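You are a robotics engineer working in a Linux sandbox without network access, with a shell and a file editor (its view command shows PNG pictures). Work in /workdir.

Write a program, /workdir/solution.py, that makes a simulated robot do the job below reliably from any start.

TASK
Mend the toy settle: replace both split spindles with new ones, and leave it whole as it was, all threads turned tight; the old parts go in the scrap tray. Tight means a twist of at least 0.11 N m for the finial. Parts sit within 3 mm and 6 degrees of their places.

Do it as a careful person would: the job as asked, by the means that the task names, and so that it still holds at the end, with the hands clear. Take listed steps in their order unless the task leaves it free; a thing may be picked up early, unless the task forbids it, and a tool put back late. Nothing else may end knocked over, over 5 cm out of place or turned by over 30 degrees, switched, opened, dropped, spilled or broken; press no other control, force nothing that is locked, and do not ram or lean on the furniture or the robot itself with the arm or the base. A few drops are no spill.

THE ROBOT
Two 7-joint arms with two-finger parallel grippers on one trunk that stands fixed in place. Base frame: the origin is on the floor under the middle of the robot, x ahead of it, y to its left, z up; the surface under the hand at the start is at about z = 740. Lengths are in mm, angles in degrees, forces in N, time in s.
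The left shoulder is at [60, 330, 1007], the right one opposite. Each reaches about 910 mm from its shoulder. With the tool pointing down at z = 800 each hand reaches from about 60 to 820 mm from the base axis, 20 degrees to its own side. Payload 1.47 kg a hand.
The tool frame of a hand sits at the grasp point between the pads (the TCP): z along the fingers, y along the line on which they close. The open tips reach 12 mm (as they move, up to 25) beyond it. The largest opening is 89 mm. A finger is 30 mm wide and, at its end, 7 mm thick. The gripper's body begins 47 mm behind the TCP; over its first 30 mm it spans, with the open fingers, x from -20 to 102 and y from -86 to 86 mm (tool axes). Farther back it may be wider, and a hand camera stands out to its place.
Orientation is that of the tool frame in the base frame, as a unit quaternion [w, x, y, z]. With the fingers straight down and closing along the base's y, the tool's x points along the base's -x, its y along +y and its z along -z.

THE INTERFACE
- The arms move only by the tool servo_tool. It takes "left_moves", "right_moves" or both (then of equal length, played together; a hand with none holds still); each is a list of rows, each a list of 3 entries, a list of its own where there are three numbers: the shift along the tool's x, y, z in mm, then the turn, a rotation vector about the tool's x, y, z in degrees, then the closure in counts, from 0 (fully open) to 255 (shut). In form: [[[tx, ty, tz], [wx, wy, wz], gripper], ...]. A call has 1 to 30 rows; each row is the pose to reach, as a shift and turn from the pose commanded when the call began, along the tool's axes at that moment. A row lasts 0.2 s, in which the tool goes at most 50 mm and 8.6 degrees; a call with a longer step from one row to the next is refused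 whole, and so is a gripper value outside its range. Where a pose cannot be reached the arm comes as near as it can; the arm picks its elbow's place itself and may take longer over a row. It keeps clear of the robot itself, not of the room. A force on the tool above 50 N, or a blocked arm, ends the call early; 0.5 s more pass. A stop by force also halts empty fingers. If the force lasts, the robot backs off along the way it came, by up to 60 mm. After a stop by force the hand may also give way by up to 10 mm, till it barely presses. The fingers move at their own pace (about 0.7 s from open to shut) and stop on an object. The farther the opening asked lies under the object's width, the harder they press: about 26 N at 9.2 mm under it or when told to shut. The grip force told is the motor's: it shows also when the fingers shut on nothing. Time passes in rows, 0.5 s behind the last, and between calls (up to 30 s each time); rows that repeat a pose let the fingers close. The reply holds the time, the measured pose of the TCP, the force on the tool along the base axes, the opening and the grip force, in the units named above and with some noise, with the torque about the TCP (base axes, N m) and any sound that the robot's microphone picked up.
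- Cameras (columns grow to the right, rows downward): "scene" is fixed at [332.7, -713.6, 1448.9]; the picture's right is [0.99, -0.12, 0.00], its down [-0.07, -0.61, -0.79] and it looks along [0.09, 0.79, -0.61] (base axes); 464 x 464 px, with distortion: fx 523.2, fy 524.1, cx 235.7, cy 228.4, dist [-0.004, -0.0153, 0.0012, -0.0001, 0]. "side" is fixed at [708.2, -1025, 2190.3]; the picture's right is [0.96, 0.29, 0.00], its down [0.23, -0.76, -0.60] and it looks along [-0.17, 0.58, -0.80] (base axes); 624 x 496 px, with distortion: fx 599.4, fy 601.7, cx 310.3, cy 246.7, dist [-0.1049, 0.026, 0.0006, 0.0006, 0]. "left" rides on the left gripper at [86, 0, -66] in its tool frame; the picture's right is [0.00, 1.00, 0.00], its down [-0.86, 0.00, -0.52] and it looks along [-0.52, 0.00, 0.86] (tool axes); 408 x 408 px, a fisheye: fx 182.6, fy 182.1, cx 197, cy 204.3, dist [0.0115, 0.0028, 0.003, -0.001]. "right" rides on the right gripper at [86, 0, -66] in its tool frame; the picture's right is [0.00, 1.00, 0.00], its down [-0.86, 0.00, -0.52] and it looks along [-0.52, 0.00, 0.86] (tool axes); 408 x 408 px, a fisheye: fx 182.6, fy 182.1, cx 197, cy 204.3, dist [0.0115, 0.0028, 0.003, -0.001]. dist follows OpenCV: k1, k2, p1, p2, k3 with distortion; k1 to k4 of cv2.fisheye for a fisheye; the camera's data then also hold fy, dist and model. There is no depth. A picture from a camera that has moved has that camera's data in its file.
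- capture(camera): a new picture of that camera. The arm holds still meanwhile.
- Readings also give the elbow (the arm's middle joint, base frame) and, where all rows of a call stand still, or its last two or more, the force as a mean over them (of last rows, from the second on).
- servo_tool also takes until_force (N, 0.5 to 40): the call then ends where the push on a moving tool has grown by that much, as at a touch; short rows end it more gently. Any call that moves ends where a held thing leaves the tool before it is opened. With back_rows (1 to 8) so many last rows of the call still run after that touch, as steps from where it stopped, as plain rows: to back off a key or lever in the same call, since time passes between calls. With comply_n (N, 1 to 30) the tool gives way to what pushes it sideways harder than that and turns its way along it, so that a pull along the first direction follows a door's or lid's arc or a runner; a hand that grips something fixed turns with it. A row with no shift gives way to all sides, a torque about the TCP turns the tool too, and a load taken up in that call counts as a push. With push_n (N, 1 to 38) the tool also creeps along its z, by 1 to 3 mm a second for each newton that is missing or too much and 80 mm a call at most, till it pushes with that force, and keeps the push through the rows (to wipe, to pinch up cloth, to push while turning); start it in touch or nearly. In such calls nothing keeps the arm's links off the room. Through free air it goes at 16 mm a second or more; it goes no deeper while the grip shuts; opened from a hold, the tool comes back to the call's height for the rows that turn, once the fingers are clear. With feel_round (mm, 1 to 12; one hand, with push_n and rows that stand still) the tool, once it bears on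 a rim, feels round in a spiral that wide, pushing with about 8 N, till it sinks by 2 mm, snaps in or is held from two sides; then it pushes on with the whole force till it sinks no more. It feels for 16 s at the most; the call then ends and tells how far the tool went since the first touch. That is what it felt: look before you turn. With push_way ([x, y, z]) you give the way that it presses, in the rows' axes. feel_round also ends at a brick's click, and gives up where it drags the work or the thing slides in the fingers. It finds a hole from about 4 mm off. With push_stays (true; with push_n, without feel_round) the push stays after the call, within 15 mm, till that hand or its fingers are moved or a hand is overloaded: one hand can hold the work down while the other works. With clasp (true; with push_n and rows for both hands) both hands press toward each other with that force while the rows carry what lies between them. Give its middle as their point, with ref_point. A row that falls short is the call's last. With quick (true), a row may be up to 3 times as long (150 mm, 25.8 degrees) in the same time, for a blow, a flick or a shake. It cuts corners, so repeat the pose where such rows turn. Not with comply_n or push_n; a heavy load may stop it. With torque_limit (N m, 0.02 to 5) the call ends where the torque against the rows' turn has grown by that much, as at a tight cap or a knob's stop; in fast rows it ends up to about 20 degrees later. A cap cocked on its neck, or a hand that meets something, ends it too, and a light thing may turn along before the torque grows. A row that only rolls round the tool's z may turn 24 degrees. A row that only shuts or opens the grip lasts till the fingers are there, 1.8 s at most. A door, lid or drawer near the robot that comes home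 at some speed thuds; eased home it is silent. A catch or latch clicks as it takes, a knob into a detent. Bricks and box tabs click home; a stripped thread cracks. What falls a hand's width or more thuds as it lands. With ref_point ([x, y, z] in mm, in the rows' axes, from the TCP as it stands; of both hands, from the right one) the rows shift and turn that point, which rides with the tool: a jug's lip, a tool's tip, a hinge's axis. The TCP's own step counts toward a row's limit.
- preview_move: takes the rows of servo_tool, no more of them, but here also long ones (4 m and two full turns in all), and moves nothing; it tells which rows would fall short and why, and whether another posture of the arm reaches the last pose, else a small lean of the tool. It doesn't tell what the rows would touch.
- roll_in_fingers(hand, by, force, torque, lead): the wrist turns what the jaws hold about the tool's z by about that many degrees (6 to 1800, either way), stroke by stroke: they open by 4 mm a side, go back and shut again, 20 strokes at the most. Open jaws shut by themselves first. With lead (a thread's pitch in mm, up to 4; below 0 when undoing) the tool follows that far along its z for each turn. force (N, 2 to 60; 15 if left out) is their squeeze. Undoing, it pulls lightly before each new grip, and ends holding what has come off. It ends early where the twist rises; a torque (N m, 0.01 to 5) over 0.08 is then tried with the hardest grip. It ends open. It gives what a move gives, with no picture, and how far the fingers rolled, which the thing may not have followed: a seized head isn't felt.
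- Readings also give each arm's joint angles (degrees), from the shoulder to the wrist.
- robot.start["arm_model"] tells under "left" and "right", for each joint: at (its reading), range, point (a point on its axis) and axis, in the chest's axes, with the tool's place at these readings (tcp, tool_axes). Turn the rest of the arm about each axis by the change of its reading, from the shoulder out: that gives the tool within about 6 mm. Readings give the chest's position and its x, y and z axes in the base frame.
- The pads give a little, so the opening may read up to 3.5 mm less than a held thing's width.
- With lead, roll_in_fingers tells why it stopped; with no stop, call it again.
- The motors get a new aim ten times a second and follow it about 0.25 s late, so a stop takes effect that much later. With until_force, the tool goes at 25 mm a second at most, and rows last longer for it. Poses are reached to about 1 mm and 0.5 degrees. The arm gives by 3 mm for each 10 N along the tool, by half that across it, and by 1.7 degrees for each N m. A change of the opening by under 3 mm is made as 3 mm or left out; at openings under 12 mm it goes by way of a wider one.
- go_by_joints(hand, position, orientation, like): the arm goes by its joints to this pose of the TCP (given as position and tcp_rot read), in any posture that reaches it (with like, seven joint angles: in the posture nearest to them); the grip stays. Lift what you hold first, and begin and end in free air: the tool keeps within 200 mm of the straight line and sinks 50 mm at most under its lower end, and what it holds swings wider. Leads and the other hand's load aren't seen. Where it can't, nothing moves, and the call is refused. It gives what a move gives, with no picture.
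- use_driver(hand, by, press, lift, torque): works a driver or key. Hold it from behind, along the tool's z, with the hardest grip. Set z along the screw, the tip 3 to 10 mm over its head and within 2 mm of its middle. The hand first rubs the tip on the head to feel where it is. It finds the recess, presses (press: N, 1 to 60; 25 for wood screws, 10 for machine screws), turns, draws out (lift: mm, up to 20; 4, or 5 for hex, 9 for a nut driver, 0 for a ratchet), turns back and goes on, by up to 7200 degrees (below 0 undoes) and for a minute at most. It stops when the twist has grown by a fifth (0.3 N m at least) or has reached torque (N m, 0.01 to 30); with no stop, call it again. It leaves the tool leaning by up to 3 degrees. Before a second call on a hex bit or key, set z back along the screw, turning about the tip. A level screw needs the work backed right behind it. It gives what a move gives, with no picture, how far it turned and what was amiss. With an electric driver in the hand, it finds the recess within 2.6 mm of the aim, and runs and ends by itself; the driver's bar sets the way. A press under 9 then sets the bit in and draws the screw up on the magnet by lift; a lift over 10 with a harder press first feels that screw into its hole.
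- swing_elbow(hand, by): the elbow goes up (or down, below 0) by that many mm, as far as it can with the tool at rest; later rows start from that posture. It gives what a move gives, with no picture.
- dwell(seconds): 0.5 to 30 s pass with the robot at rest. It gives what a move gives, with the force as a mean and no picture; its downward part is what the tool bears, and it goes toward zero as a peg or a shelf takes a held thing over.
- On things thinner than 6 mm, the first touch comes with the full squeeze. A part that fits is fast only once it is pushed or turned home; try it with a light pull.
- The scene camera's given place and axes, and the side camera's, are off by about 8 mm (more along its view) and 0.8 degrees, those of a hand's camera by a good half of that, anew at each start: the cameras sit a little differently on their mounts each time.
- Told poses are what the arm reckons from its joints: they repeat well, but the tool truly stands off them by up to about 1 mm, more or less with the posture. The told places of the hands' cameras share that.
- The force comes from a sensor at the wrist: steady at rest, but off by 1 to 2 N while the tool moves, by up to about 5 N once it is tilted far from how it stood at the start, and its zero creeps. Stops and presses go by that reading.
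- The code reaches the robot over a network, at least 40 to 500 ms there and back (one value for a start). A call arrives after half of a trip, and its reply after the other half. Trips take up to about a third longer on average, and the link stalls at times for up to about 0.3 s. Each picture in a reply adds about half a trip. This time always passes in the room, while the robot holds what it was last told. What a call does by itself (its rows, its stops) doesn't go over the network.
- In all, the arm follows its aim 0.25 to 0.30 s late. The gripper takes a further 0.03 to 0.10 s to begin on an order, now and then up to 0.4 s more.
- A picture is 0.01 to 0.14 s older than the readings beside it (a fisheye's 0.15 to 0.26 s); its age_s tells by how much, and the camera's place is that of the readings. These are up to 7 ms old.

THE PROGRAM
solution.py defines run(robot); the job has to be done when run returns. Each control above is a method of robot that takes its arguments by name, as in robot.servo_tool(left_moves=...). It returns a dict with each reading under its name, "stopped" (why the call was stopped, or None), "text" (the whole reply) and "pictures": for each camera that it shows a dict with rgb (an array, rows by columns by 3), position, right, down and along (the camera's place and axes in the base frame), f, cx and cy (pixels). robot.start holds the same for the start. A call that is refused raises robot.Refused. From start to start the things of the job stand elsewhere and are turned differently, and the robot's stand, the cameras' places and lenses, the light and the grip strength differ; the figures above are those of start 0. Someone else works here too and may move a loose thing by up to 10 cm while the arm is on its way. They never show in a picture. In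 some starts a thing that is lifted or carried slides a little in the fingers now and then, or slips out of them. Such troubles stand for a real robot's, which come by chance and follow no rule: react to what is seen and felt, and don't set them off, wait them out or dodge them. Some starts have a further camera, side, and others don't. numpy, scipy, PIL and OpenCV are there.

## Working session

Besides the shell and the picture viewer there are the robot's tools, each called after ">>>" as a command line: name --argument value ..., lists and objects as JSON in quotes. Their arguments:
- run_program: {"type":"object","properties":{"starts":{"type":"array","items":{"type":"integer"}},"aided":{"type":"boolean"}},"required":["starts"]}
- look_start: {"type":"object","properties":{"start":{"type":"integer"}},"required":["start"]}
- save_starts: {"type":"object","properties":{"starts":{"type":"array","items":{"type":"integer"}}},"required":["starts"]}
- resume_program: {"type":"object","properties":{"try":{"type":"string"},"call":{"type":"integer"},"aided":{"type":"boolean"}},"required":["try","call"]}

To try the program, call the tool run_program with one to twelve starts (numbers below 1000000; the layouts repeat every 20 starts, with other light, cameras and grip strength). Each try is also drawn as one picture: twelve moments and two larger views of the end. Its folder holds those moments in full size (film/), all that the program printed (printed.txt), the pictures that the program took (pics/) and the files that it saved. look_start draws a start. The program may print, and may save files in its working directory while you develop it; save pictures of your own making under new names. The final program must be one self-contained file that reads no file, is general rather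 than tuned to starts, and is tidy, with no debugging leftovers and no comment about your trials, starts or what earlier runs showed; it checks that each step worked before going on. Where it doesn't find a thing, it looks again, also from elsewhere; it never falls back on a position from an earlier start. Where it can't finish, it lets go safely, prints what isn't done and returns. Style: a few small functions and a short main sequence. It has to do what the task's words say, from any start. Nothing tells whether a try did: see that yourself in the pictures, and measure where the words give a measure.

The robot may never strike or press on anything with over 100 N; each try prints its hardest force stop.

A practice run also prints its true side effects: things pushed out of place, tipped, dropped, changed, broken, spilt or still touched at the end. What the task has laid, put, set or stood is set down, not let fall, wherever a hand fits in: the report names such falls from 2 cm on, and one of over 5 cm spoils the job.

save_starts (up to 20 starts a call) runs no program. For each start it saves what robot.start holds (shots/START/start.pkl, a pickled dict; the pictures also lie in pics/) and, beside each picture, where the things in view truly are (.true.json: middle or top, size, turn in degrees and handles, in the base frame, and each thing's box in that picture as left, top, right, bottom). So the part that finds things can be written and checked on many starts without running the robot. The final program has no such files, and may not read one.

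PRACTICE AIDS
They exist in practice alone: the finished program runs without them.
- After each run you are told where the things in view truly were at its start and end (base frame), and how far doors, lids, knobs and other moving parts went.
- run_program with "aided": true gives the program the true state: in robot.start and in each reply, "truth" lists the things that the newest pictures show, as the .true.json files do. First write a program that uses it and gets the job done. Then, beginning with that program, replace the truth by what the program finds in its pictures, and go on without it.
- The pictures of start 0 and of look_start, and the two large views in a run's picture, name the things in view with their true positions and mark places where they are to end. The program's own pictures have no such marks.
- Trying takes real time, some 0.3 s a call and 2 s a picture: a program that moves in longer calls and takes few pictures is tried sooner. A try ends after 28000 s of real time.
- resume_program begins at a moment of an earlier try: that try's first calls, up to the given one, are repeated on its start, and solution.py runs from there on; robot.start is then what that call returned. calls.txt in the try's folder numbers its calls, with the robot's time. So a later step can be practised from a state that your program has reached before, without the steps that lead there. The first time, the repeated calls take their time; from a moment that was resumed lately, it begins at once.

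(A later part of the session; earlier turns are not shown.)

```bash
cd /workdir/dev; cat task.py
```

```text
# ---------------------------------------------------------------- finding things

FLAT = (30, 30, 0, 0, 0, 10)
WIDE = (14, 10, 7, 5, 3, 2, 2)


class Thing:
    """Something that stands on the table, followed from picture to picture."""

    def __init__(self, name, shape, height, size, least, place, yaw=0.0, span=300, part=None):
        self.name, self.shape, self.height, self.size, self.least = name, shape, height, size, least
        self.pose, self.span, self.part = (vec(place[0], place[1], TABLE), turn([0, 0, yaw])), span, part

    def at(self, x, y, z):
        return self.pose[0] + self.pose[1] @ (x, y, z)

    def local(self, points):
        return (points - self.pose[0]) @ self.pose[1]

    def yaw(self):
        return heading(self.pose[1])

    def seen_in(self, view):
        yaws = self.yaw() + np.arange(-80, 81, 10)
        patch = (self.shape[0].paint, *self.size, 0)
        guesses = [pose for _, pose in candidates([view], [patch], self.height, self.pose[0], self.span, yaws)]
        slack = FLAT if view.hand.mount.any() else (30, 30, 10, 0, 0, 10)
        pose, share = max((fit(self.shape, guess, [view], slack) for guess in [self.pose] + guesses), key=lambda r: r[1])
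        if share >= self.least:
            self.pose, self.span = (vec(*pose[0][:2], TABLE), pose[1]), 160
        return share >= self.least

    def confirm(self, view, shape=None):
        """Makes sure from close by that the thing is still where it was seen."""
        pose, share = fit(shape or self.shape, self.pose, [view], FLAT)
        shift, spin = compose(inverse(self.pose), pose)
        if share < 0.8 * self.least or np.linalg.norm(shift) > 5 or abs(heading(spin)) > 2.5:
            raise Trouble(f"the {self.name} has moved")
        return pose


def find(hand, thing):
    """Looks for a thing from where the hand is, then from other places."""
    place = hand.aim[0]
    for shift in (None, (0, 0, 50), (-60, 70, 100), (-60, -70, 100), (50, 0, 100)):
        if shift:
            hand.travel((*(place + shift)[:2], max(place[2], CARRY) + shift[2]))
        view = hand.look()
        if thing.seen_in(view):
            return view
    raise Trouble(f"the {thing.name} is not to be found", thing.part)


def hover(hand, thing, spot, yaw, pitch=0.0):
    """Brings the hand over a spot of a thing, turned by yaw against it, and follows the thing if it has been moved."""
    for _ in range(4):
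        place = thing.at(*spot)
        hand.travel(place, attitude(thing.yaw() + yaw, pitch))
        view = find(hand, thing)
        if np.linalg.norm(thing.at(*spot) - place) < 12:
            if np.linalg.norm(hand.aim[0] - place) > 12:
                hand.travel(thing.at(*spot))
            return view
    raise Trouble(f"the {thing.name} does not stay in one place")


def calibrate(hand, settle):
    """Finds how the hand's camera sits on its mount, from four views all round the settle."""
    hand.mount, views = np.zeros(6), []
    place = settle.at(BACK - 20, 20 * hand.sign, 280)
    for quarter in range(4):
        (hand.go if quarter else hand.travel)(place, attitude(hand.bearing(place) + hand.sign * (45 + 90 * quarter)))
        views.append(hand.look())
    for _ in range(2):
        settle.pose, _ = fit(SETTLE, settle.pose, views, FLAT, WIDE, calibrate=True)
    singles = [fit(SETTLE, settle.pose, [view], FLAT) for view in views]
    if not all(share > 0.35 and np.linalg.norm(pose[0] - settle.pose[0]) < 1.2 for pose, share in singles):
        hand.mount = np.zeros(6)
        find(hand, settle)
        raise Trouble(f"the {hand.side} camera's pictures of the settle do not agree")


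def spindles(view, settle):
    """What stands in each hole of the back: "split" (brown), "sound" (cream) or None (the green seat shows)."""
    points = np.array([[settle.at(BACK - 3, y + aside, z) for z in range(104, 112) for aside in (-2, 0, 2)] for y in HOLES])
    colour = view.sample(view.rgb, points)
    tints = np.log(np.median(colour[..., 0] / (colour[..., 1] + 1e-3), axis=1))
    return {y: "split" if red > 0.13 else "sound" if red > -0.2 else None for y, red in zip(HOLES, tints)}


# ---------------------------------------------------------------- handling

STROKE, PITCH, THREAD, TIGHT, HOLD = 282.0, 1.0, 1900.0, 0.15, 29.0


def grip(hand, part, pose, wider=3):
    """Shuts on a part that is at this pose."""
    if not -3 < hand.shut() - part.width < wider:
        hand.open(hand.read("gripper_width") + 14)
        raise Trouble(f"the fingers did not close on the {part.name}")
    hand.hold(part, pose)


def set_down(hand, place, axes=None):
    """Lowers what the hand holds till it bears on something, with the TCP near this place, and lets go."""
    hand.travel(place + 25 * UP, axes)
    if not hand.touch(-45 * UP):
        raise Trouble("nothing was felt to set the part on")
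    hand.open(hand.load.opening)


def screw(hand, angle, **options):
    """Shuts on a finial and turns it, following its thread; positive is clockwise."""
    angles = np.linspace(0, angle, int(np.ceil(abs(angle) / 23.5)) + 1)
    stopped = hand.servo([((0, 0, PITCH * a / 360), (0, 0, a), SHUT) for a in angles], **options)
    if abs(hand.read("gripper_width") - 25) > 3:
        raise Trouble("the finial is not in the fingers")
    return stopped


def swing(hand, angle):
    """Opens and rolls to a new hold; returns the upward force that the free hand reads."""
    angles = np.linspace(0, angle, int(np.ceil(abs(angle) / 23.5)) + 1)
    hand.load = None
    hand.servo([(NO, (0, 0, a), closure_for(38)) for a in angles])
    return hand.read("ft_force")[2]


def on_thread(hand, free):
    """Pulls lightly at the finial in the fingers."""
    hand.shift(3.5 * UP)
    held = hand.rest() < free - 1.4
    if held:
        hand.shift(-3.5 * UP)
    return held


def feel_in(hand, place, aside, depth):
    """Touches down beside a hole or stud to learn its level, then at it and in rings round it till the part sinks."""
    hand.ease(place + aside + 15 * UP)
    if not hand.touch(-25 * UP, step=1):
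        raise Trouble("nothing was felt under the part")
    top = hand.height()
    rings = [(0, 0)] + [(1.8, a) for a in range(0, 360, 60)] + [(3.4, a) for a in range(0, 360, 30)]
    for radius, angle in rings:
        hand.go((*hand.aim[0][:2], top + 5))
        hand.go(vec(*place[:2], top + 5) + turn([0, 0, angle]) @ (radius, 0, 0))
        hand.touch(-(9 + 1.5 * depth) * UP, step=1)
        if hand.height() > top - depth:
            hand.press(7)
        if hand.height() < top - depth:
            return
        top = max(top, hand.height())
    raise Trouble("the part does not go into its place")


def tighten(hand, free):
    """Turns the finial in the fingers on in small steps till the wrist feels enough twist."""
    twists = [0.0]
    for _ in range(15):
        hand.servo([(NO, (0, 0, 4))] * 2)
        twists.append(hand.read("ft_torque")[2] - free)
        if min(twists[-2:]) >= TIGHT:
            return
    if np.mean(twists[-4:]) < TIGHT - 0.025:
        raise Trouble("the finial does not get tight")


# ---------------------------------------------------------------- the job
# Places are given in the settle's own frame: x toward its back, y along it, z up from the table.

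RAIL_WAY = (-145, -100, 22), (-140, -50, 50), (0, 0, 215), (BACK, 0, 215)
FREE_SPOT = (-150, 120)
LOOKOUTS = {"left": ((-60, 0, 90), (-130, 100, 270), (70, 190, 270), (60, 60, 270), (90, -40, 270)),
            "right": ((-110, -150, 90), (0, -150, 90), (90, -60, 90), (70, -250, 90))}


class Job:
    def __init__(self, robot):
        self.robot = robot
        self.hands = self.left, self.right = Hand(robot, "left"), Hand(robot, "right")
        self.settle = Thing("settle", SETTLE, SEAT_TOP, (110, 250), 0.25, (450, 0), span=350)
        self.tray = self.block = self.rail = None
        self.split, self.parked, self.pulled = [], set(), set()

    def survey(self):
        find(self.left, self.settle)
        self.stand_by(self.left)
        self.attempt(calibrate, self.right, self.settle)
        self.stand_by(self.right)
        self.tray = Thing("scrap tray", TRAY, 30, (160, 100), 0.62, self.right.aim[0] + (120, 100, 0))
        find(self.right, self.tray)
        self.attempt(calibrate, self.left, self.settle)
        self.split = self.attempt(self.split_spindles)

    def take_apart(self):
        self.attempt(self.loosen_finials)
        for y in (-POST, POST):
            self.attempt(self.take_off_finial, y)
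        self.attempt(self.take_off_rail)

    def scrap_spindles(self):
        for y, lane in zip(self.split, (-16, 16)):
            self.attempt(self.scrap_spindle, y, lane)
        self.attempt(self.stand_by, self.right)

    def fit_spindles(self):
        for y, along in zip(self.split, (25, -25)):
            self.attempt(self.fit_spindle, y, along)

    def put_together(self):
        self.attempt(self.put_on_rail)
        for y in (-POST, POST):
            self.attempt(self.put_on_finial, y)

    def finish(self):
        self.attempt(self.tighten_finials)
        self.attempt(self.check_spindles)

    # ------------------------------------------------------------ getting out of trouble

    def attempt(self, step, *arguments):
        """Does a step; where it goes wrong, draws back, fetches what has gone astray and takes the step up again."""
        failure = astray = None
        for _ in range(6):
            try:
                if failure:
                    self.draw_back()
                if astray:
                    self.retrieve(astray)
                    astray = None
                return step(*arguments)
            except (Trouble, self.robot.Refused) as why:
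                print(why)
                failure, astray = why, astray or getattr(why, "astray", None)
        raise failure

    def draw_back(self):
        for hand in self.hands:
            if hand.closure == SHUT and not hand.load:
                hand.open(hand.read("gripper_width") + 14)
        for hand in self.hands:
            if hand.aim[0][2] < CARRY - 5:
                hand.go((*hand.aim[0][:2], CARRY), step=20)

    def put_aside(self, hand):
        """Sets whatever the hand holds on the free table in front of the settle."""
        if hand.load:
            hand.travel(self.settle.at(*FREE_SPOT, 130), attitude(self.settle.yaw() + 90))
            hand.touch(-125 * UP, step=5)
            hand.open(hand.load.opening)
            hand.shift(130 * UP)

    def let_go(self):
        try:
            self.draw_back()
            for hand in self.hands:
                self.put_aside(hand)
                self.stand_by(hand)
        except (Trouble, self.robot.Refused) as why:
            print(f"The hands may not be clear: {why}.")

    def stand_by(self, hand):
        place = self.settle.pose[0] + ((56, 260, 320) if hand is self.left else (0, -400, 320))
        hand.travel(place, attitude(30 if hand is self.left else -180))

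    def yaw_from(self, hand, x, y, turned):
        """The yaw against the settle at which the wrist, over this spot, stands so far into its range."""
        return hand.bearing(self.settle.at(x, y, 0)) + turned - self.settle.yaw()

    # ------------------------------------------------------------ looking

    def inspect(self):
        return spindles(hover(self.left, self.settle, (-15, 10, 280), self.yaw_from(self.left, -15, 10, 30)), self.settle)

    def split_spindles(self):
        split = [y for y, kind in self.inspect().items() if kind == "split"]
        if len(split) != 2:
            raise Trouble(f"{len(split)} split spindles were seen instead of two")
        return split

    def check_spindles(self):
        self.stand_by(self.right)
        if set(self.inspect().values()) != {"sound"}:
            raise Trouble("not all spindles are seen to be sound")

    # ------------------------------------------------------------ finials

    def take_both_finials(self, lead):
        """A finial in each hand, so that either hand keeps the settle from turning along with the other.

        Returns the twist that each wrist reads while it is free.
        """
        settle, free = self.settle, []
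        for hand in self.hands:
            hand.open(40)
            hover(hand, settle, (BACK, POST * hand.sign, 265), lead - 90 * hand.sign)
            hand.ease(settle.at(BACK, POST * hand.sign, FINIAL_FOOT + HOLD))
            settle.confirm(hand.look())
            free.append(hand.read("ft_torque")[2])
        for hand in self.hands:
            screw(hand, 0)
        return free

    def loosen_finials(self):
        self.take_both_finials(-20)
        for hand in self.hands:
            hand.servo([(NO, (0, 0, -angle)) for angle in range(5, 41, 5)])
        self.draw_back()
        self.stand_by(self.right)

    def tighten_finials(self):
        for hand, free in zip(self.hands, self.take_both_finials(25)):
            tighten(hand, free)
        self.draw_back()

    def take_off_finial(self, y):
        hand, settle, spot = self.left, self.settle, (-33, 92 * np.sign(y))
        if not hand.load:
            hand.open(40)
            hover(hand, settle, (BACK, y, 265), self.yaw_from(hand, BACK, y, 39))
            hand.ease(settle.at(BACK, y, FINIAL_FOOT + HOLD))
            settle.confirm(hand.look())
            free = hand.rest()
            for count in range(12):
                screw(hand, -STROKE)
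                if count >= 6 and not on_thread(hand, free):
                    break
                free = swing(hand, STROKE)
            else:
                raise Trouble("the finial does not come off")
            hand.hold(FINIAL, (hand.aim[0] - HOLD * UP, np.eye(3)))
            hand.ease(hand.aim[0] + 25 * UP)
        hover(hand, settle, (*spot, 260), max(0, self.yaw_from(hand, *spot, 20)))
        set_down(hand, settle.at(*spot, SEAT_TOP + HOLD))
        hand.shift(40 * UP)
        self.standing_finial(spot)
        self.parked.add(spot)

    def standing_finial(self, spot):
        """Where a finial stands on the seat, seen from just above it."""
        pose, share = fit(KNOB, (self.settle.at(*spot, SEAT_TOP), np.eye(3)), [self.left.look()], (8, 8, 0, 0, 0, 0), WIDE)
        if share < 0.5:
            raise Trouble("the finial does not stand in its place", FINIAL)
        return pose

    def take_finial(self, spot):
        hand, settle = self.left, self.settle
        hand.open(FINIAL.opening)
        hover(hand, settle, (*spot, 265), max(0, self.yaw_from(hand, *spot, 20)))
        hand.ease(settle.at(*spot, 160))
        self.parked.discard(spot)
        pose = self.standing_finial(spot)
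        hand.ease(pose[0] + HOLD * UP)
        grip(hand, FINIAL, pose)
        hand.shift(20 * UP)

    def put_on_finial(self, y):
        hand, settle = self.left, self.settle
        if not hand.load:
            self.take_finial((-33, 92 * np.sign(y)))
        hover(hand, settle, (BACK, y, 262), self.yaw_from(hand, BACK, y, 39 + STROKE))
        free = hand.rest()
        feel_in(hand, settle.at(BACK, y, STUD_TOP + HOLD), 4.5 * hand.aim[1][:, 1], 2.2)
        turned = 0.0
        for count in range(12):
            before = hand.yaw()
            stopped = screw(hand, STROKE, torque_limit=0.08)
            stroke = before - hand.yaw()
            turned += stroke
            if stopped and turned > THREAD:
                hand.open(40)
                return hand.go((*hand.aim[0][:2], 1010))
            if count == 0 and not on_thread(hand, free):
                raise Trouble("the finial does not take the thread")
            swing(hand, -stroke)
        raise Trouble("the finial does not run down its thread")

    # ------------------------------------------------------------ the rail

    def take_off_rail(self):
        hand, settle = self.left, self.settle
        if settle.shape is SETTLE:
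            hand.open(45)
            hover(hand, settle, (BACK, 0, 270), 90)
            hand.ease(settle.at(BACK, 0, RAIL_FOOT + 34), attitude(settle.yaw() + 90))
            settle.pose = settle.confirm(hand.look())
            grip(hand, RAIL, (settle.at(BACK, 0, RAIL_FOOT), settle.pose[1]))
            settle.shape = SEAT
            hand.ease(hand.aim[0] + 45 * UP)
        if hand.load:
            for spot in RAIL_WAY[-2:0:-1]:
                hand.go(*hand.holding(settle.at(*spot), settle.pose[1]))
            self.park_rail(hand)
        self.stand_by(hand)

    def park_rail(self, hand):
        settle = self.settle
        self.lay_down(hand, RAIL_WAY[0][:2])
        self.rail = Thing("rail", LOOSE_RAIL, 33, (24, 250), 0.6, settle.at(*RAIL_WAY[0]), settle.yaw(), 160, RAIL)
        hand.shift(110 * UP)
        find(hand, self.rail)

    def take_rail(self):
        hand, settle, rail = self.left, self.settle, self.rail
        hand.open(45)
        settle.seen_in(hover(hand, rail, (0, 0, 265), 90))
        hand.go(rail.at(0, 0, 120), attitude(rail.yaw() + 90))
        rail.pose = rail.confirm(hand.look())
        hand.ease(rail.at(0, 0, 34))
        rail.pose = rail.confirm(hand.look())
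        grip(hand, RAIL, rail.pose)
        hand.shift(22 * UP)

    def see_held_rail(self, view):
        pose, _ = fit(LOOSE_RAIL, compose(view.tool, self.left.held), [view], (2, 5, 6, 5, 1, 1), WIDE)
        self.left.held = compose(inverse(view.tool), pose)

    def onto_studs(self, dx, dy):
        """Lowers the held rail till the studs are just inside it; False if one end of it comes to rest instead."""
        hand, settle = self.left, self.settle
        hand.go(*hand.holding(settle.at(*RAIL_WAY[3]), settle.pose[1]))
        view = hand.look()
        settle.pose = settle.confirm(view, SEAT_FRONT)
        self.see_held_rail(view)
        hand.ease(*hand.holding(settle.at(BACK + dx, dy, STUD_TOP + 6), settle.pose[1]))
        free = vec(*hand.read("ft_torque"))
        return not hand.touch(-10 * UP, step=1) and abs((hand.read("ft_torque") - free) @ settle.pose[1][:, 0]) < 0.1

    def put_on_rail(self):
        hand, settle = self.left, self.settle
        if hand.load:
            self.see_held_rail(hover(hand, settle, (-130, 0, 250), 90))
        else:
            self.take_rail()
            hand.go(*hand.holding(settle.at(*RAIL_WAY[1]), settle.pose[1]))
            self.see_held_rail(hand.look())
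        hand.go(*hand.holding(settle.at(*RAIL_WAY[2]), settle.pose[1]))
        free = hand.rest()
        if not any(self.onto_studs(*aside) for aside in ((0, 0), (1.2, 0), (-1.2, 0), (0, 1.2), (0, -1.2))):
            raise Trouble("the rail does not go over the studs")
        seated = hand.holding(settle.at(BACK, 0, RAIL_FOOT), settle.pose[1])[0][2]
        hand.touch((seated - 5 - hand.aim[0][2]) * UP, force=4)
        if hand.height() < seated + 10:
            hand.press(6)
        if hand.height() > seated + 3:
            hand.shift(25 * UP, step=5)
            if hand.rest() < free - 2:
                hand.shift(-25 * UP, step=5)
                hand.open(45)
            raise Trouble("the rail does not go down")
        hand.open(45)
        hand.go((*hand.aim[0][:2], 1010))
        settle.shape, self.rail = SETTLE, None

    # ------------------------------------------------------------ spindles

    def pull_spindle(self, y):
        hand, settle = self.right, self.settle
        hand.open(OLD_SPINDLE.opening)
        hover(hand, settle, (-30, y, 260), 180, -20)
        axes = attitude(settle.yaw() + 180, -62)
        hand.travel(settle.at(BACK, y, 147) - 60 * axes[:, 2], axes)
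        settle.confirm(hand.look())
        hand.ease(settle.at(BACK, y, 132) - 12 * axes[:, 2])
        grip(hand, OLD_SPINDLE, (settle.at(BACK, y, SEAT_TOP - TENON), settle.pose[1]))
        self.pulled.add(y)
        hand.ease(hand.aim[0] + 22 * UP)
        hand.go(settle.at(-12, y, 205), attitude(settle.yaw() + 180, -45))
        hand.go(settle.at(-20, -190, 170), attitude(settle.yaw() + 180, -10))

    def scrap_spindle(self, y, lane):
        hand, tray = self.right, self.tray
        if y not in self.pulled:
            self.pull_spindle(y)
        if hand.load:
            hover(hand, tray, (-30, 0, 190), 180, 10)
            hand.go(tray.at(0, lane, 130))
            tray.pose = tray.confirm(hand.look())
            set_down(hand, tray.at(0, lane, 36))
        for spot in ((-30, lane, 270), (-30, 45, 200), (-30, -45, 200)):
            view = hover(hand, tray, spot, 180, 10)
            if sum(map(self.in_tray, OLD_SPINDLE.sightings([view], tray.pose[0], 5.5, 70))) >= len(self.pulled):
                return
        raise Trouble("the split spindle does not lie in the tray", OLD_SPINDLE)

    def in_tray(self, pose):
        """Whether a spindle lies in the tray with both its ends."""
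        ends = self.tray.local(pose[0] + np.outer((8, SPINDLE_LENGTH - 8), pose[1][:, 2]))
        return bool(np.all(np.abs(ends) < (80, 50, 30)))

    def take_new_spindle(self, along):
        hand, settle = self.left, self.settle
        hand.open(36)
        if self.block is None:
            self.block = Thing("spindle block", BLOCK, 26, (56, 110), 0.42, settle.at(60, 240, 0), settle.yaw())
            hand.travel(self.block.at(0, 0, 300), attitude(settle.yaw() + 285))
            settle.seen_in(find(hand, self.block))
        block = self.block
        for height in (270, 165):
            hover(hand, block, (0, along, height), 285)
        hand.ease(block.at(0, along, 100))
        block.confirm(hand.look())
        grip(hand, NEW_SPINDLE, (block.at(0, along, 11), block.pose[1]))
        hand.ease(hand.aim[0] + 22 * UP)
        hand.go((*hand.aim[0][:2], TABLE + 225))

    def fit_spindle(self, y, along):
        hand, settle = self.left, self.settle
        if not hand.load:
            self.take_new_spindle(along)
        hover(hand, settle, (120, 165, 225), 285)
        hand.go(settle.at(120, y, 205))
        hand.ease(settle.at(BACK, y, 197))
        settle.pose = settle.confirm(hand.look())
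        feel_in(hand, settle.at(BACK, y, 177), settle.pose[1] @ (-8, 0, 0), 10)
        hand.press(7)
        hand.open(28)
        hand.go((*hand.aim[0][:2], 1005), step=20)
        if self.inspect()[y] != "sound":
            raise Trouble("the new spindle does not stand in its hole", NEW_SPINDLE)

    # ------------------------------------------------------------ parts that have gone astray

    def retrieve(self, part):
        """Gets a stray part back to where its step can go on: the rail to its spot, any other into its hand."""
        for hand in self.hands:
            self.put_aside(hand)
        if part is FINIAL:
            return self.take_finial(tuple(self.settle.local(self.search(part)[0])[:2]))
        for _ in range(3):
            pose = self.search(part)
            hand, square = self.pick_up(part, pose)
            if square:
                break
            self.lay_down(hand, FREE_SPOT)
        else:
            raise Trouble(f"the {part.name} cannot be taken squarely")
        if part is NEW_SPINDLE or part is RAIL and pose[1][2, 2] < 0.7:
            hand = self.pass_over()
        if part is NEW_SPINDLE:
            hand.travel(self.settle.at(-100, 190, 225), attitude(self.settle.yaw() + 285))
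        if part is RAIL:
            self.park_rail(hand)
            self.stand_by(hand)

    def search(self, part):
        """Looks all round the settle with both cameras, if need be a second time and from other sides."""
        settle, views = self.settle, []
        for hand in self.hands:
            hand.open(60)
            self.stand_by(hand)
        for again in (False, True):
            for hand in self.hands:
                for count, (x, y, yaw) in enumerate(LOOKOUTS[hand.side]):
                    axes = attitude(settle.yaw() + (180 if again else yaw))
                    (hand.go if count else hand.travel)(settle.at(x - 40 * again, y, 260), axes)
                    views.append(hand.look())
                self.stand_by(hand)
            settle.seen_in(views[0])
            if part is FINIAL:
                poses = [pose for pose in part.sightings(views, settle.pose[0], SEAT_TOP, 110)
                         if all(np.linalg.norm(pose[0] - settle.at(*spot, SEAT_TOP)) > 12 for spot in self.parked)]
            else:
                poses = [pose for pose in part.sightings(views, settle.pose[0]) if not self.in_tray(pose)]
            if poses:
                return poses[0]
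        raise Trouble(f"the {part.name} is not to be found")

    def clearance(self, points):
        """How near these points of a hand come to the table and to the things on it."""
        settle = self.settle
        blocks = [(settle, (0, 0), (55, 125, SEAT_TOP)), (settle, (BACK, 0), (8, 116, STUD_TOP)),
                  (self.tray, (0, 0), (80, 50, 30)), (self.rail, (0, 0), (12, 125, 40)), (self.block, (0, 0), (28, 55, 26)),
                  (self.block, (0, 0), (8, 33, 120))] + [(settle, spot, (13, 13, SEAT_TOP + 32)) for spot in self.parked]
        gaps = [np.max(np.abs(thing.local(points) - (*spot, 0)) - size, axis=1).min() for thing, spot, size in blocks if thing]
        return min(*gaps, points[512:, 2].min() - TABLE)

    def best_grip(self, part, pose):
        """The hand and its pose for the least awkward grip that is clear and in reach, and whether it is square."""
        ways, points = [], gripper_points(part.opening)
        for awkward, tool in part.grips():
            place, axes = compose(part.lying(pose), tool)
            room = place + points @ axes.T
            gap, outward = self.clearance(room), np.max(self.settle.local(room) @ (1, 0, -1))
            if gap > 1:
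                cost = awkward + 10 / gap + max(outward - 150, 0) / 15
                ways += [(cost + (hand is self.left) * 3, hand, (place, axes), not awkward) for hand in self.hands]
        for _, hand, (place, axes), square in sorted(ways, key=first):
            wound_up = abs(wrap(lean_and_yaw(axes)[1] - hand.bearing(place))) < (60 if part is RAIL else 15)
            if not wound_up and all(hand.posture(vec(*place[:2], z), axes) is not None for z in (place[2], CARRY + 20)):
                return hand, (place, axes), square and hand is self.right
        raise Trouble(f"no hand can get at the {part.name}")

    def pick_up(self, part, pose):
        """Takes a part from the table; returns the hand, and whether it is the right hand with a square grip."""
        if part is RAIL:
            self.rail = None
        hand, (place, axes), square = self.best_grip(part, pose)
        hand.open(part.opening)
        hand.travel((*place[:2], TABLE + 260), axes)
        hand.ease(place + 25 * UP)
        if hand.touch(-25 * UP, step=1):
            hand.shift(2 * UP)
        grip(hand, part, pose, 20 if part is RAIL else 3)
        in_front = part is RAIL and self.settle.local(place)[0] < -55
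        hand.ease(hand.aim[0] + 20 * UP)
        hand.shift((0 if in_front else 210) * UP)
        return hand, square

    def lay_down(self, hand, spot):
        """Lays the held part on the table in front of the settle, lengthwise with it."""
        settle, lying = self.settle, hand.load.lying(compose(hand.pose(), hand.held))
        tool = compose(inverse(lying), hand.pose())
        hand.shift(settle.pose[1] @ (spot[0] - settle.local(lying[0])[0], 0, 0))
        set_down(hand, *compose((settle.at(*spot, 17), settle.pose[1]), tool))

    def pass_over(self):
        """The right hand tips its part upright, and the left takes it from above; returns the left."""
        giver, taker, part = self.right, self.left, self.right.load
        roll = 90 * np.sign(giver.held[1][1, 2] + 0.01) if part is RAIL else 0
        place, yaw = self.settle.at(-150, 0, 190), self.settle.yaw() + 110
        giver.travel(place)
        giver.go(place, attitude(yaw - roll))
        giver.go(place, attitude(yaw, 90) @ turn([0, 0, roll]))
        pose = compose(giver.pose(), giver.held)
        axes = attitude(yaw + 90 if roll > 0 else yaw - 90)
        place = pose[0] + pose[1] @ part.middle + (30 * axes[:, 0] + 14 * UP if part is RAIL else 34.5 * UP)
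        taker.open(part.opening + 10)
        taker.travel(place + 80 * UP, axes)
        taker.ease(place)
        grip(taker, part, pose)
        giver.open(part.opening)
        giver.shift(-70 * giver.aim[1][:, 2])
        self.stand_by(giver)
        return taker


def run(robot):
    job = Job(robot)
    steps = [("finding the split spindles", job.survey), ("taking the settle apart", job.take_apart),
             ("putting the split spindles in the tray", job.scrap_spindles),
             ("fitting the new spindles", job.fit_spindles), ("putting the rail and the finials back", job.put_together),
             ("tightening the finials", job.finish)]
    for count, (_, step) in enumerate(steps):
        try:
            step()
        except (Trouble, robot.Refused) as why:
            print(f"Stopped: {why}. Not done: {', '.join(map(first, steps[count:]))}.")
            return job.let_go()
    print("The settle is mended.")
```

```bash
cd /workdir/dev; cat vision.py
```

```text
# ---------------------------------------------------------------- shapes

class Prism:
    """An upright block with rounded corners (front radius, back radius); top may be a function of y."""

    def __init__(self, paint, depth, length, radii, bottom, top, at=(0, 0, 0)):
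        self.paint, self.at, self.bottom = paint, vec(*at), bottom
        ring = []
        for quarter, (sx, sy) in enumerate(((1, 1), (-1, 1), (-1, -1), (1, -1))):
            radius = radii[sx > 0]
            for angle in np.radians(quarter * 90 + np.linspace(0, 90, 7)):
                ring.append((sx * (depth / 2 - radius) + radius * np.cos(angle),
                             sy * (length / 2 - radius) + radius * np.sin(angle)))
        ring = np.array(ring + ring[:1])
        run = np.r_[0, np.cumsum(np.linalg.norm(np.diff(ring, axis=0), axis=1))]
        marks = np.arange(1, run[-1] - 1, 2.0)

        def rim(s):
            x, y = np.interp(s, run, ring[:, 0]), np.interp(s, run, ring[:, 1])
            return np.c_[x, y, top(y) if callable(top) else np.full(len(s), top)]

        self.rim, self.along = rim(marks), unit(rim(marks + 0.3) - rim(marks - 0.3))

    def outline(self, eye):
        """Silhouette points and their outward normals, as seen from an eye."""
        side = unit(np.cross(self.along, UP))
        top, foot = np.cross(side, self.along), self.rim * (1, 1, 0) + self.bottom * UP
        side_shows, top_shows = (np.sum(normal * (eye - self.rim), axis=1) > 0 for normal in (side, top))
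        upper, lower = side_shows != top_shows, side_shows != (eye[2] < self.bottom)
        edges = [(self.rim[upper], self.along[upper], (side + top)[upper]),
                 (foot[lower], self.along[lower] * (1, 1, 0), (side - UP)[lower])]
        for i in np.flatnonzero(side_shows != np.roll(side_shows, 1)):
            corner = foot[i] + (foot[i - 1] - foot[i]) / 2 + np.arange(2, self.rim[i, 2] - self.bottom - 1, 2)[:, None] * UP
            edges.append((corner, 0 * corner + UP, 0 * corner + side[i] + side[i - 1]))
        points, along, outward = (np.vstack(column) for column in zip(*edges))
        normals = unit(np.cross(along, eye - points))
        return points, normals * np.sign(np.sum(normals * outward, axis=1, keepdims=True))


class Seat(Prism):
    """The seat from its front edge to x = depth; seen aslant, its other lower edges run together with the legs."""

    def __init__(self, depth):
        super().__init__("green", 110, 250, (20, 6), 68, SEAT_TOP)
        self.depth = depth

    def outline(self, eye):
        points, normals = super().outline(eye)
        keep = (points[:, 2] > self.bottom + 10) | (points[:, 0] < -45) | (np.abs(normals[:, 2]) < 0.27)
        keep &= points[:, 0] < self.depth
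        return points[keep], normals[keep]


class Lathe:
    """A turned part, from its profile of (height, radius)."""

    def __init__(self, paint, profile, at=(0, 0, 0)):
        self.paint, self.at = paint, vec(*at)
        self.profile = np.array(profile, float)
        run = np.r_[0, np.cumsum(np.linalg.norm(np.diff(self.profile, axis=0), axis=1))]
        marks = np.arange(0, run[-1], 0.02)
        z, r = (gaussian_filter1d(np.interp(marks, run, self.profile[:, i]), 15) for i in (0, 1))
        self.z, self.r, self.slope = z, r, unit(np.c_[np.gradient(z), -np.gradient(r)])

    def outline(self, eye):
        away, towards = np.hypot(eye[0], eye[1]) + 1e-6, np.arctan2(eye[1], eye[0])
        cosine = (self.slope[:, 0] * self.r - self.slope[:, 1] * (eye[2] - self.z)) / (self.slope[:, 0] * away + 1e-9)
        keep = np.flatnonzero(np.abs(cosine) < 1)
        if len(keep) == 0:
            return np.zeros((0, 3)), np.zeros((0, 3))
        side = np.arccos(cosine[keep])
        run = np.r_[0, np.cumsum(np.hypot(np.diff(self.z[keep]), np.diff(side) * self.r[keep][1:]))]
        picks = np.unique(run.astype(int), return_index=True)[1]
        keep, angle = np.tile(keep[picks], 2), np.r_[towards + side[picks], towards - side[picks]]
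        radial = np.c_[np.cos(angle), np.sin(angle), 0 * angle]
        points = radial * self.r[keep, None] + UP * self.z[keep, None]
        normals = radial * self.slope[keep, :1] + UP * self.slope[keep, 1:]
        ray = points[:, None] + unit(eye - points)[:, None] * np.linspace(-90, 90, 121)[:, None]
        body = np.interp(ray[..., 2], self.profile[:, 0], self.profile[:, 1], left=0, right=0)
        clear = np.all(np.hypot(ray[..., 0], ray[..., 1]) > body - 0.3, axis=1)
        return points[clear], normals[clear]


class Hole:
    """The mouth of a hole in a green face that looks up (1) or down (-1)."""

    def __init__(self, radius, at, facing=1):
        angle = np.linspace(0, 2 * np.pi, 24, endpoint=False)
        self.paint, self.at, self.axis = "bare", vec(*at), facing * UP
        self.rim = radius * np.c_[np.cos(angle), np.sin(angle), 0 * angle]

    def outline(self, eye):
        rim = self.rim if unit(eye) @ self.axis > 0.4 else self.rim[:0]
        return rim, unit(np.cross(np.cross(self.axis, rim), eye - rim))


def rail_top(y):
    return 26 + 7 * (1 + np.cos(np.pi * np.clip(y / 95, -1, 1)))


TABLE = 740.0
SEAT_TOP, RAIL_FOOT, FINIAL_FOOT, STUD_TOP = 88.0, 168.0, 194.0, 203.0
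BACK, POST, HOLES = 36.0, 108.0, (-72.0, -36.0, 0.0, 36.0, 72.0)
TENON, SPINDLE_LENGTH = 15.0, 109.0
SEAT, SEAT_FRONT = [Seat(60)], [Seat(-5)]
SETTLE = SEAT + [Prism("green", 24, 250, (0.1, 0.1), 0, rail_top, at=(BACK, 0, RAIL_FOOT))]
LOOSE_RAIL = ([Prism("green", 24, 250, (0.1, 0.1), 0, rail_top)] + [Hole(4.5, (0, y, 26)) for y in (-POST, POST)]
              + [Hole(4.5, (0, y, 0), -1) for y in (-POST, *HOLES, POST)])
BLOCK = [Prism("wood", 55.2, 109.2, (3, 3), 0.5, 25.6)]
TRAY = [Prism("red", 159.4, 99.4, (7, 7), 0, 30)]
KNOB = [Lathe("bare", [(0, 0), (0.01, 11.2), (3, 11.2), (6, 7.5), (9, 7.5), (13, 12.5), (24, 12.5), (31.99, 3), (32, 0)])]
PEG = [(0, 0), (0.01, 1.5), (5, 4), (TENON, 4)]
TURNING = [(15.01, 7.2), (17, 7.2), (21, 5), (24.5, 7.3), (28, 5.5), (40, 6.9), (48, 7.4), (54.5, 7.45)]


def spindle_shape(paint):
    def mirrored(profile):
        return [(SPINDLE_LENGTH - z, r) for z, r in profile[::-1]]
    return [Lathe("tan", PEG), Lathe(paint, TURNING + mirrored(TURNING)[1:]), Lathe("tan", mirrored(PEG))]


# ---------------------------------------------------------------- pictures

class View:
    """One picture of a hand's camera, with its colours told relative to the table's."""

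    def __init__(self, hand, picture):
        self.hand, self.picture = hand, picture
        self.tool = hand.pose()[0], told_frame(picture)[1] @ hand.camera[1].T
        rgb = picture["rgb"].astype(np.float32)
        self.rgb = rgb / table_colour(rgb)
        smooth = cv2.GaussianBlur(self.rgb, (0, 0), 0.7) + 0.02
        red, blue = np.log(smooth[..., 0] / smooth[..., 1]), np.log(smooth[..., 2] / smooth[..., 1])
        light = smooth.mean(axis=2)
        broad = cv2.morphologyEx(light, cv2.MORPH_OPEN, cv2.getStructuringElement(cv2.MORPH_ELLIPSE, (27, 27)))
        self.paints = {name: mask.astype(np.float32) for name, mask in {
            "green": (red < -0.2) & (blue < -0.04) & (blue > 1.3 * red) & (light > 0.12),
            "red": (red > 0.55) & (blue > -0.3) & (light > 0.1),
            "wood": (red > 0.11) & (red < 0.5) & (blue < -0.2) & (blue > -0.7) & (light > 0.3),
            "tan": (red > 0.11) & (red < 0.45) & (blue < -0.12) & (light > 0.15),
            "brown": (red > 0.2) & (red < 0.45) & (blue < -0.12) & (light > 0.15) & (light < 0.62),
            "cream": (red > -0.1) & (red < 0.11) & (blue > -0.3) & (light > 0.45) & (light > 1.15 * broad)}.items()}
        self.paints["bare"] = 1 - self.paints["green"]

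    def frame(self):
        return compose(compose(self.tool, self.hand.camera), (self.hand.mount[:3], turn(self.hand.mount[3:])))

    def pixels(self, points):
        p, (eye, axes) = self.picture, self.frame()
        x, y, z = np.moveaxis((points - eye) @ axes, -1, 0)
        radius = np.hypot(x, y) + 1e-9
        angle = np.arctan2(radius, z)
        scale = angle * np.polyval([*p["dist"][3::-1], 1], angle ** 2) / radius
        scale = np.where(angle < np.radians(62), scale, 1e6)
        return (p["cx"] + p["f"] * x * scale).astype(np.float32), (p["cy"] + p["fy"] * y * scale).astype(np.float32)

    def sample(self, image, points):
        """The image's values at a 2-d array of points in the room; NaN outside the picture."""
        return cv2.remap(image, *self.pixels(points), cv2.INTER_LINEAR, borderValue=(np.nan,) * 3)

    def edges(self, paint, points, normals, reach):
        """For each silhouette point: how many pixels outward the paint's edge lies, and how clear it is."""
        steps = np.arange(-reach - 3, reach + 3.1, 0.5)
        pixel = np.linalg.norm(points - self.frame()[0], axis=1) / self.picture["f"]
        lines = points[:, None] + (normals * pixel[:, None])[:, None] * steps[:, None]
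        rgb, painted = self.sample(self.rgb, lines), self.sample(self.paints[paint], lines)
        seen = ~np.isnan(painted).any(axis=1)
        rgb, painted = gaussian_filter1d(np.nan_to_num(rgb), 1.2, axis=1), np.nan_to_num(painted)
        slope = rgb[:, 7:-5] - rgb[:, 5:-7]
        level = slope.mean(axis=2)
        strength = np.sqrt(level ** 2 + 6 * np.sum((slope - level[..., None]) ** 2, axis=2))
        fitting = painted[:, 2:-10] * (1 - np.minimum(painted[:, 10:-2], painted[:, 12:])) * seen[:, None]
        peak = np.zeros_like(strength)
        peak[:, 1:-1] = (strength[:, 1:-1] >= strength[:, :-2]) & (strength[:, 1:-1] > strength[:, 2:])
        score = peak * fitting * np.sqrt(np.minimum(strength / 0.12, 1)) * (1 - 0.3 * np.abs(steps[6:-6]) / reach)
        rows, best = np.arange(len(points)), np.clip(score.argmax(axis=1), 1, score.shape[1] - 2)
        before, at, after = (strength[rows, best + i] for i in (-1, 0, 1))
        offset = steps[6:-6][best] + 0.25 * np.clip((before - after) / (before - 2 * at + after - 1e-9), -1, 1)
        return offset, score[rows, best] > 0.36, seen


def table_colour(rgb):
    """The commonest bright and nearly grey colour in the upper part of a hand's picture."""
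    pixels = cv2.blur(rgb, (3, 3))[:280:3, ::3].reshape(-1, 3) + 1
    tint = np.log(pixels[:, [0, 2]] / pixels[:, 1:2])
    chosen = (pixels[:, 1] > 70) & (pixels.max(axis=1) < 252) & (np.abs(tint - (0.05, -0.13)).max(axis=1) < 0.2)
    if chosen.sum() < 100:
        return vec(200, 190, 165).astype(np.float32)
    for width in (0.1, 0.05):
        chosen &= np.abs(tint - np.median(tint[chosen], axis=0)).max(axis=1) < width
    light = np.percentile(pixels[chosen, 1], 70)
    red, blue = np.exp(np.median(tint[chosen], axis=0))
    return (light * vec(red, 1, blue)).astype(np.float32)


def equations(view, shape, pose, reach):
    """Edge offsets in pixels, and how a move of the body or of the camera would change the silhouette."""
    (place, axes), (eye, camera) = pose, view.frame()
    rows, count = [], 0
    for part in shape:
        points, normals = part.outline(axes.T @ (eye - place) - part.at)
        if len(points) == 0:
            continue
        points = points + part.at
        room, outward = place + points @ axes.T, normals @ axes.T
        offset, found, seen = view.edges(part.paint, room, outward, reach)
        gain = view.picture["f"] / np.linalg.norm(room - eye, axis=1, keepdims=True)
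        ray, across = (room - eye) @ camera, outward @ camera
        rows.append(np.c_[offset, gain * normals, gain * np.radians(np.cross(points, normals)),
                          -gain * across, gain * np.radians(np.cross(across, ray))][found])
        count += seen.sum()
    return (np.vstack(rows) if rows else np.zeros((0, 13))), count


def fit(shape, pose, views, slack, reaches=(7, 5, 3, 2, 2), calibrate=False):
    """Lays a shape's silhouette on the pictures' edges.

    slack is the expected error of the pose: shifts and turns along the body's axes, 0 for what is known.
    Returns the pose and the share of the silhouette that the pictures bear out.
    """
    moved = np.zeros(6)
    hand = views[0].hand
    spread = np.r_[slack, vec(4, 4, 7, 0.5, 0.5, 0.5) * calibrate] + 1e-6
    for reach in reaches:
        found = [equations(view, shape, pose, reach) for view in views]
        rows = np.vstack([f[0] for f in found])
        if len(rows) < 8:
            return pose, 0.0
        offset, slopes, left = rows[:, 0], rows[:, 1:] * spread, rows[:, 0]
        prior = np.r_[moved, hand.mount * calibrate] / spread
        for scale in reach * vec(1, 0.6, 0.4, 0.25, 0.2):
            weighted = slopes.T / (1 + (left / scale) ** 2) ** 2
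            change = np.linalg.solve(weighted @ slopes + np.eye(12), weighted @ offset - prior)
            left = offset - slopes @ change
        change *= spread
        moved += change[:6]
        hand.mount = hand.mount + change[6:]
        pose = pose[0] + pose[1] @ change[:3], pose[1] @ turn(change[3:6])
    borne = np.abs(left) < 0.8
    directions = (unit(rows[borne, 1:4]) @ pose[1].T)[:, :2]
    if np.linalg.eigvalsh(directions.T @ directions)[0] < 3:
        return pose, 0.0
    return pose, borne.sum() / sum(f[1] for f in found)


def plan(views, paint, level):
    """Where a paint shows on a level grid of points: one layer for each picture."""
    if paint in views[0].paints:
        return np.nan_to_num(np.dstack([view.sample(view.paints[paint], level) for view in views]))
    return narrow_marks(views, level)[..., ["pale", "ruddy"].index(paint), None]


def narrow_marks(views, level):
    """Where all pictures together show narrow marks on the table that are lighter, or redder, than it."""
    layers = []
    for view in views:
        logs = np.log(view.rgb + 0.02)
        layer = np.dstack([logs.mean(axis=2), logs[..., 0] - logs[..., 2]])
        layer[cv2.dilate(np.maximum(view.paints["green"], layer[..., 0] < -1.3), np.ones((3, 3))) > 0] = np.nan
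        layers.append(np.ma.masked_invalid(view.sample(layer, level)))
    layers = np.ma.array(layers)
    merged = np.ma.median(layers, axis=0).filled(0).astype(np.float32)
    ground = cv2.medianBlur(cv2.resize(merged, None, fx=1 / 3, fy=1 / 3, interpolation=cv2.INTER_AREA), 5)
    ground = cv2.resize(ground, merged.shape[1::-1])
    ground[..., 0] = cv2.blur(merged[..., 0], (9, 9))
    on_table = (layers.count(axis=0)[..., 0] > 1) & (ground[..., 0] > -0.9) & (np.abs(ground[..., 1] - 0.05) < 0.22)
    return np.clip((merged - ground) / (0.1, 0.12), 0, 1) * on_table[..., None]


def candidates(views, patches, height, around, span, yaws, count=4):
    """Poses on the table where these patches show at this height, with scores; of several pictures, two have to agree.

    A patch is a rectangle of one paint: (paint, width, length, place along the thing).
    """
    cell = 2.5
    half = int(max(np.hypot(width, length) / 2 + abs(along) + 15 for _, width, length, along in patches) / cell)
    grid = np.arange(-span - half * cell, span + half * cell, cell)
    x, y = np.meshgrid(around[0] + grid, around[1] + grid, indexing="ij")
    plans = {paint: plan(views, paint, np.dstack([x, y, 0 * x + TABLE + height])) for paint in set(map(first, patches))}
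    u, v = np.mgrid[-half:half + 1, -half:half + 1] * cell
    scores = []
    for yaw in yaws:
        local, score = (np.dstack([u, v, 0 * u]) @ turn([0, 0, yaw]))[..., :2], 1
        for paint, width, length, along in patches:
            beyond = np.max(np.abs(local - (0, along)) - (width / 2, length / 2), axis=2)
            inside, ring = beyond < -1, (beyond > 3) & (beyond < 15)
            match = cv2.filter2D(plans[paint], -1, inside / inside.sum() - 0.7 * ring / ring.sum(),
                                 borderType=cv2.BORDER_CONSTANT)
            score *= np.maximum(np.atleast_3d(match), 0) ** (1 / len(patches))
        scores.append(np.sort(score, axis=2)[..., -2:][..., 0])
    best, which = np.max(scores, axis=0), np.argmax(scores, axis=0)
    found = []
    for _ in range(count):
        i = np.unravel_index(best.argmax(), best.shape)
        if best[i] < 0.3:
            break
        found.append((best[i], (vec(x[i], y[i], TABLE), turn([0, 0, yaws[which[i]]]))))
        best[np.hypot(x - x[i], y - y[i]) < 25] = 0
    return found


# ---------------------------------------------------------------- loose parts

class Part:
    """A loose part of the settle.

    rests are the ways in which it may lie, lengthwise along y: (height of its middle, turn); patches are what shows
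    of it from above; holds are places along it for the fingers, the best first.
    """

    def __init__(self, name, shape, middle, axis, rests, patches, width, opening, holds=(0,)):
        self.name, self.shape, self.middle, self.axis = name, shape, vec(*middle), vec(*axis)
        self.rests = [(level * UP - turn(rotvec) @ self.middle, turn(rotvec)) for level, rotvec in rests]
        self.patches, self.height, self.width, self.opening, self.holds = patches, rests[0][0], width, opening, holds

    def sightings(self, views, around, level=0.0, span=340):
        """The poses in which the pictures show such a part, the likeliest first."""
        found = []
        for score, (place, axes) in candidates(views, self.patches, level + self.height, around, span, np.arange(-90, 90, 6), 8):
            fits = []
            for rest, leaning in itertools.product(self.rests, (0, 1)):
                slack = (np.abs(rest[1].T) @ [(6, 10 * leaning), (6, 10 * leaning), (8 * leaning, 10)]).T.ravel()
                pose, share = fit(self.shape, compose((place + level * UP, axes), rest), views, slack, (4, 3, 2, 2))
                fits.append((score + share * (1 - 0.2 * leaning), pose))
            found.append(max(fits, key=first))
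        poses = []
        for merit, pose in sorted(found, key=first, reverse=True):
            if merit > 0.95 and not any(self.overlap(pose, other) for other in poses):
                poses.append(pose)
        return poses

    def overlap(self, pose, other):
        apart, turned = compose(inverse(self.lying(pose)), self.lying(other))
        return abs(apart[0]) < 8 and abs(apart[1]) < 70 and abs(turned[1, 1]) > 0.98

    def lying(self, pose):
        """A frame at the part's middle, with y along it and z upward."""
        along = pose[1] @ self.axis
        across = unit(np.cross(along, UP))
        return pose[0] + pose[1] @ self.middle, np.c_[across, along, np.cross(across, along)]

    def grips(self):
        """The tool's poses in that frame for taking the part from above, and how awkward each is (0: square)."""
        for yaw, along, pitch, roll in itertools.product((90, 270), self.holds, (0, 12, -20, -40), (0, -12, 12)):
            axes = turn([0, roll, 0]) @ attitude(yaw, pitch)
            tips = along * attitude(yaw)[:, 0] + ((self.opening / 2 + 7) * np.sin(np.radians(abs(roll))) - 6.5) * UP
            awkward = abs(pitch) / 15 + abs(roll) / 4 + (along != self.holds[0]) * (2 + abs(along) / 50)
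            yield awkward, (tips - axes @ (15 * np.sign(pitch), 0, 24.5), axes)


def spindle(name, paint, patches, holds):
    return Part(name, spindle_shape(paint), (0, 0, SPINDLE_LENGTH / 2), UP, [(7.4, (-90, 0, 0))], patches, 14.7, 26, holds)


OLD_SPINDLE = spindle("split spindle", "tan", [("brown", 14, 76, 0), ("tan", 9, 15, -46), ("tan", 9, 15, 46)],
                      (0, 20, -20, 36, -36))
NEW_SPINDLE = spindle("new spindle", "cream", [("pale", 9, 60, 0), ("ruddy", 9, 14, -47), ("ruddy", 9, 14, 47)],
                      (20, 0, -20, 36, -36))
RAIL = Part("rail", LOOSE_RAIL, (0, 0, 20), (0, 1, 0), [(20, NO), (12, (0, 90, 0)), (12, (0, -90, 0)), (20, (0, 180, 0))],
            [("green", 30, 250, 0)], 24, 56, (30, 0, -30, 70, -70, 105, -105))
FINIAL = Part("finial", KNOB, (0, 0, 16), (0, 1, 0), [(16, NO)], [("cream", 24, 24, 0)], 25, 45)


def gripper_points(opening):
    """Points that fill the gripper and the wrist, in the tool's frame; the first 512 are the fingertips."""
    boxes = ((-15, 15, opening / 2 + 7, -15, 24), (-18, 18, opening / 2 + 20, -47, -15),
             (-20, 20, 54 + 0.36 * opening, -77, -47), (-54, 38, 52, -170, -75), (38, 108, 16, -98, -55),
             (-42, 42, 42, -290, -170))
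    return np.vstack([np.mgrid[x0:x1:8j, -y:y:8j, z0:z1:8j].reshape(3, -1).T for x0, x1, y, z0, z1 in boxes])
```

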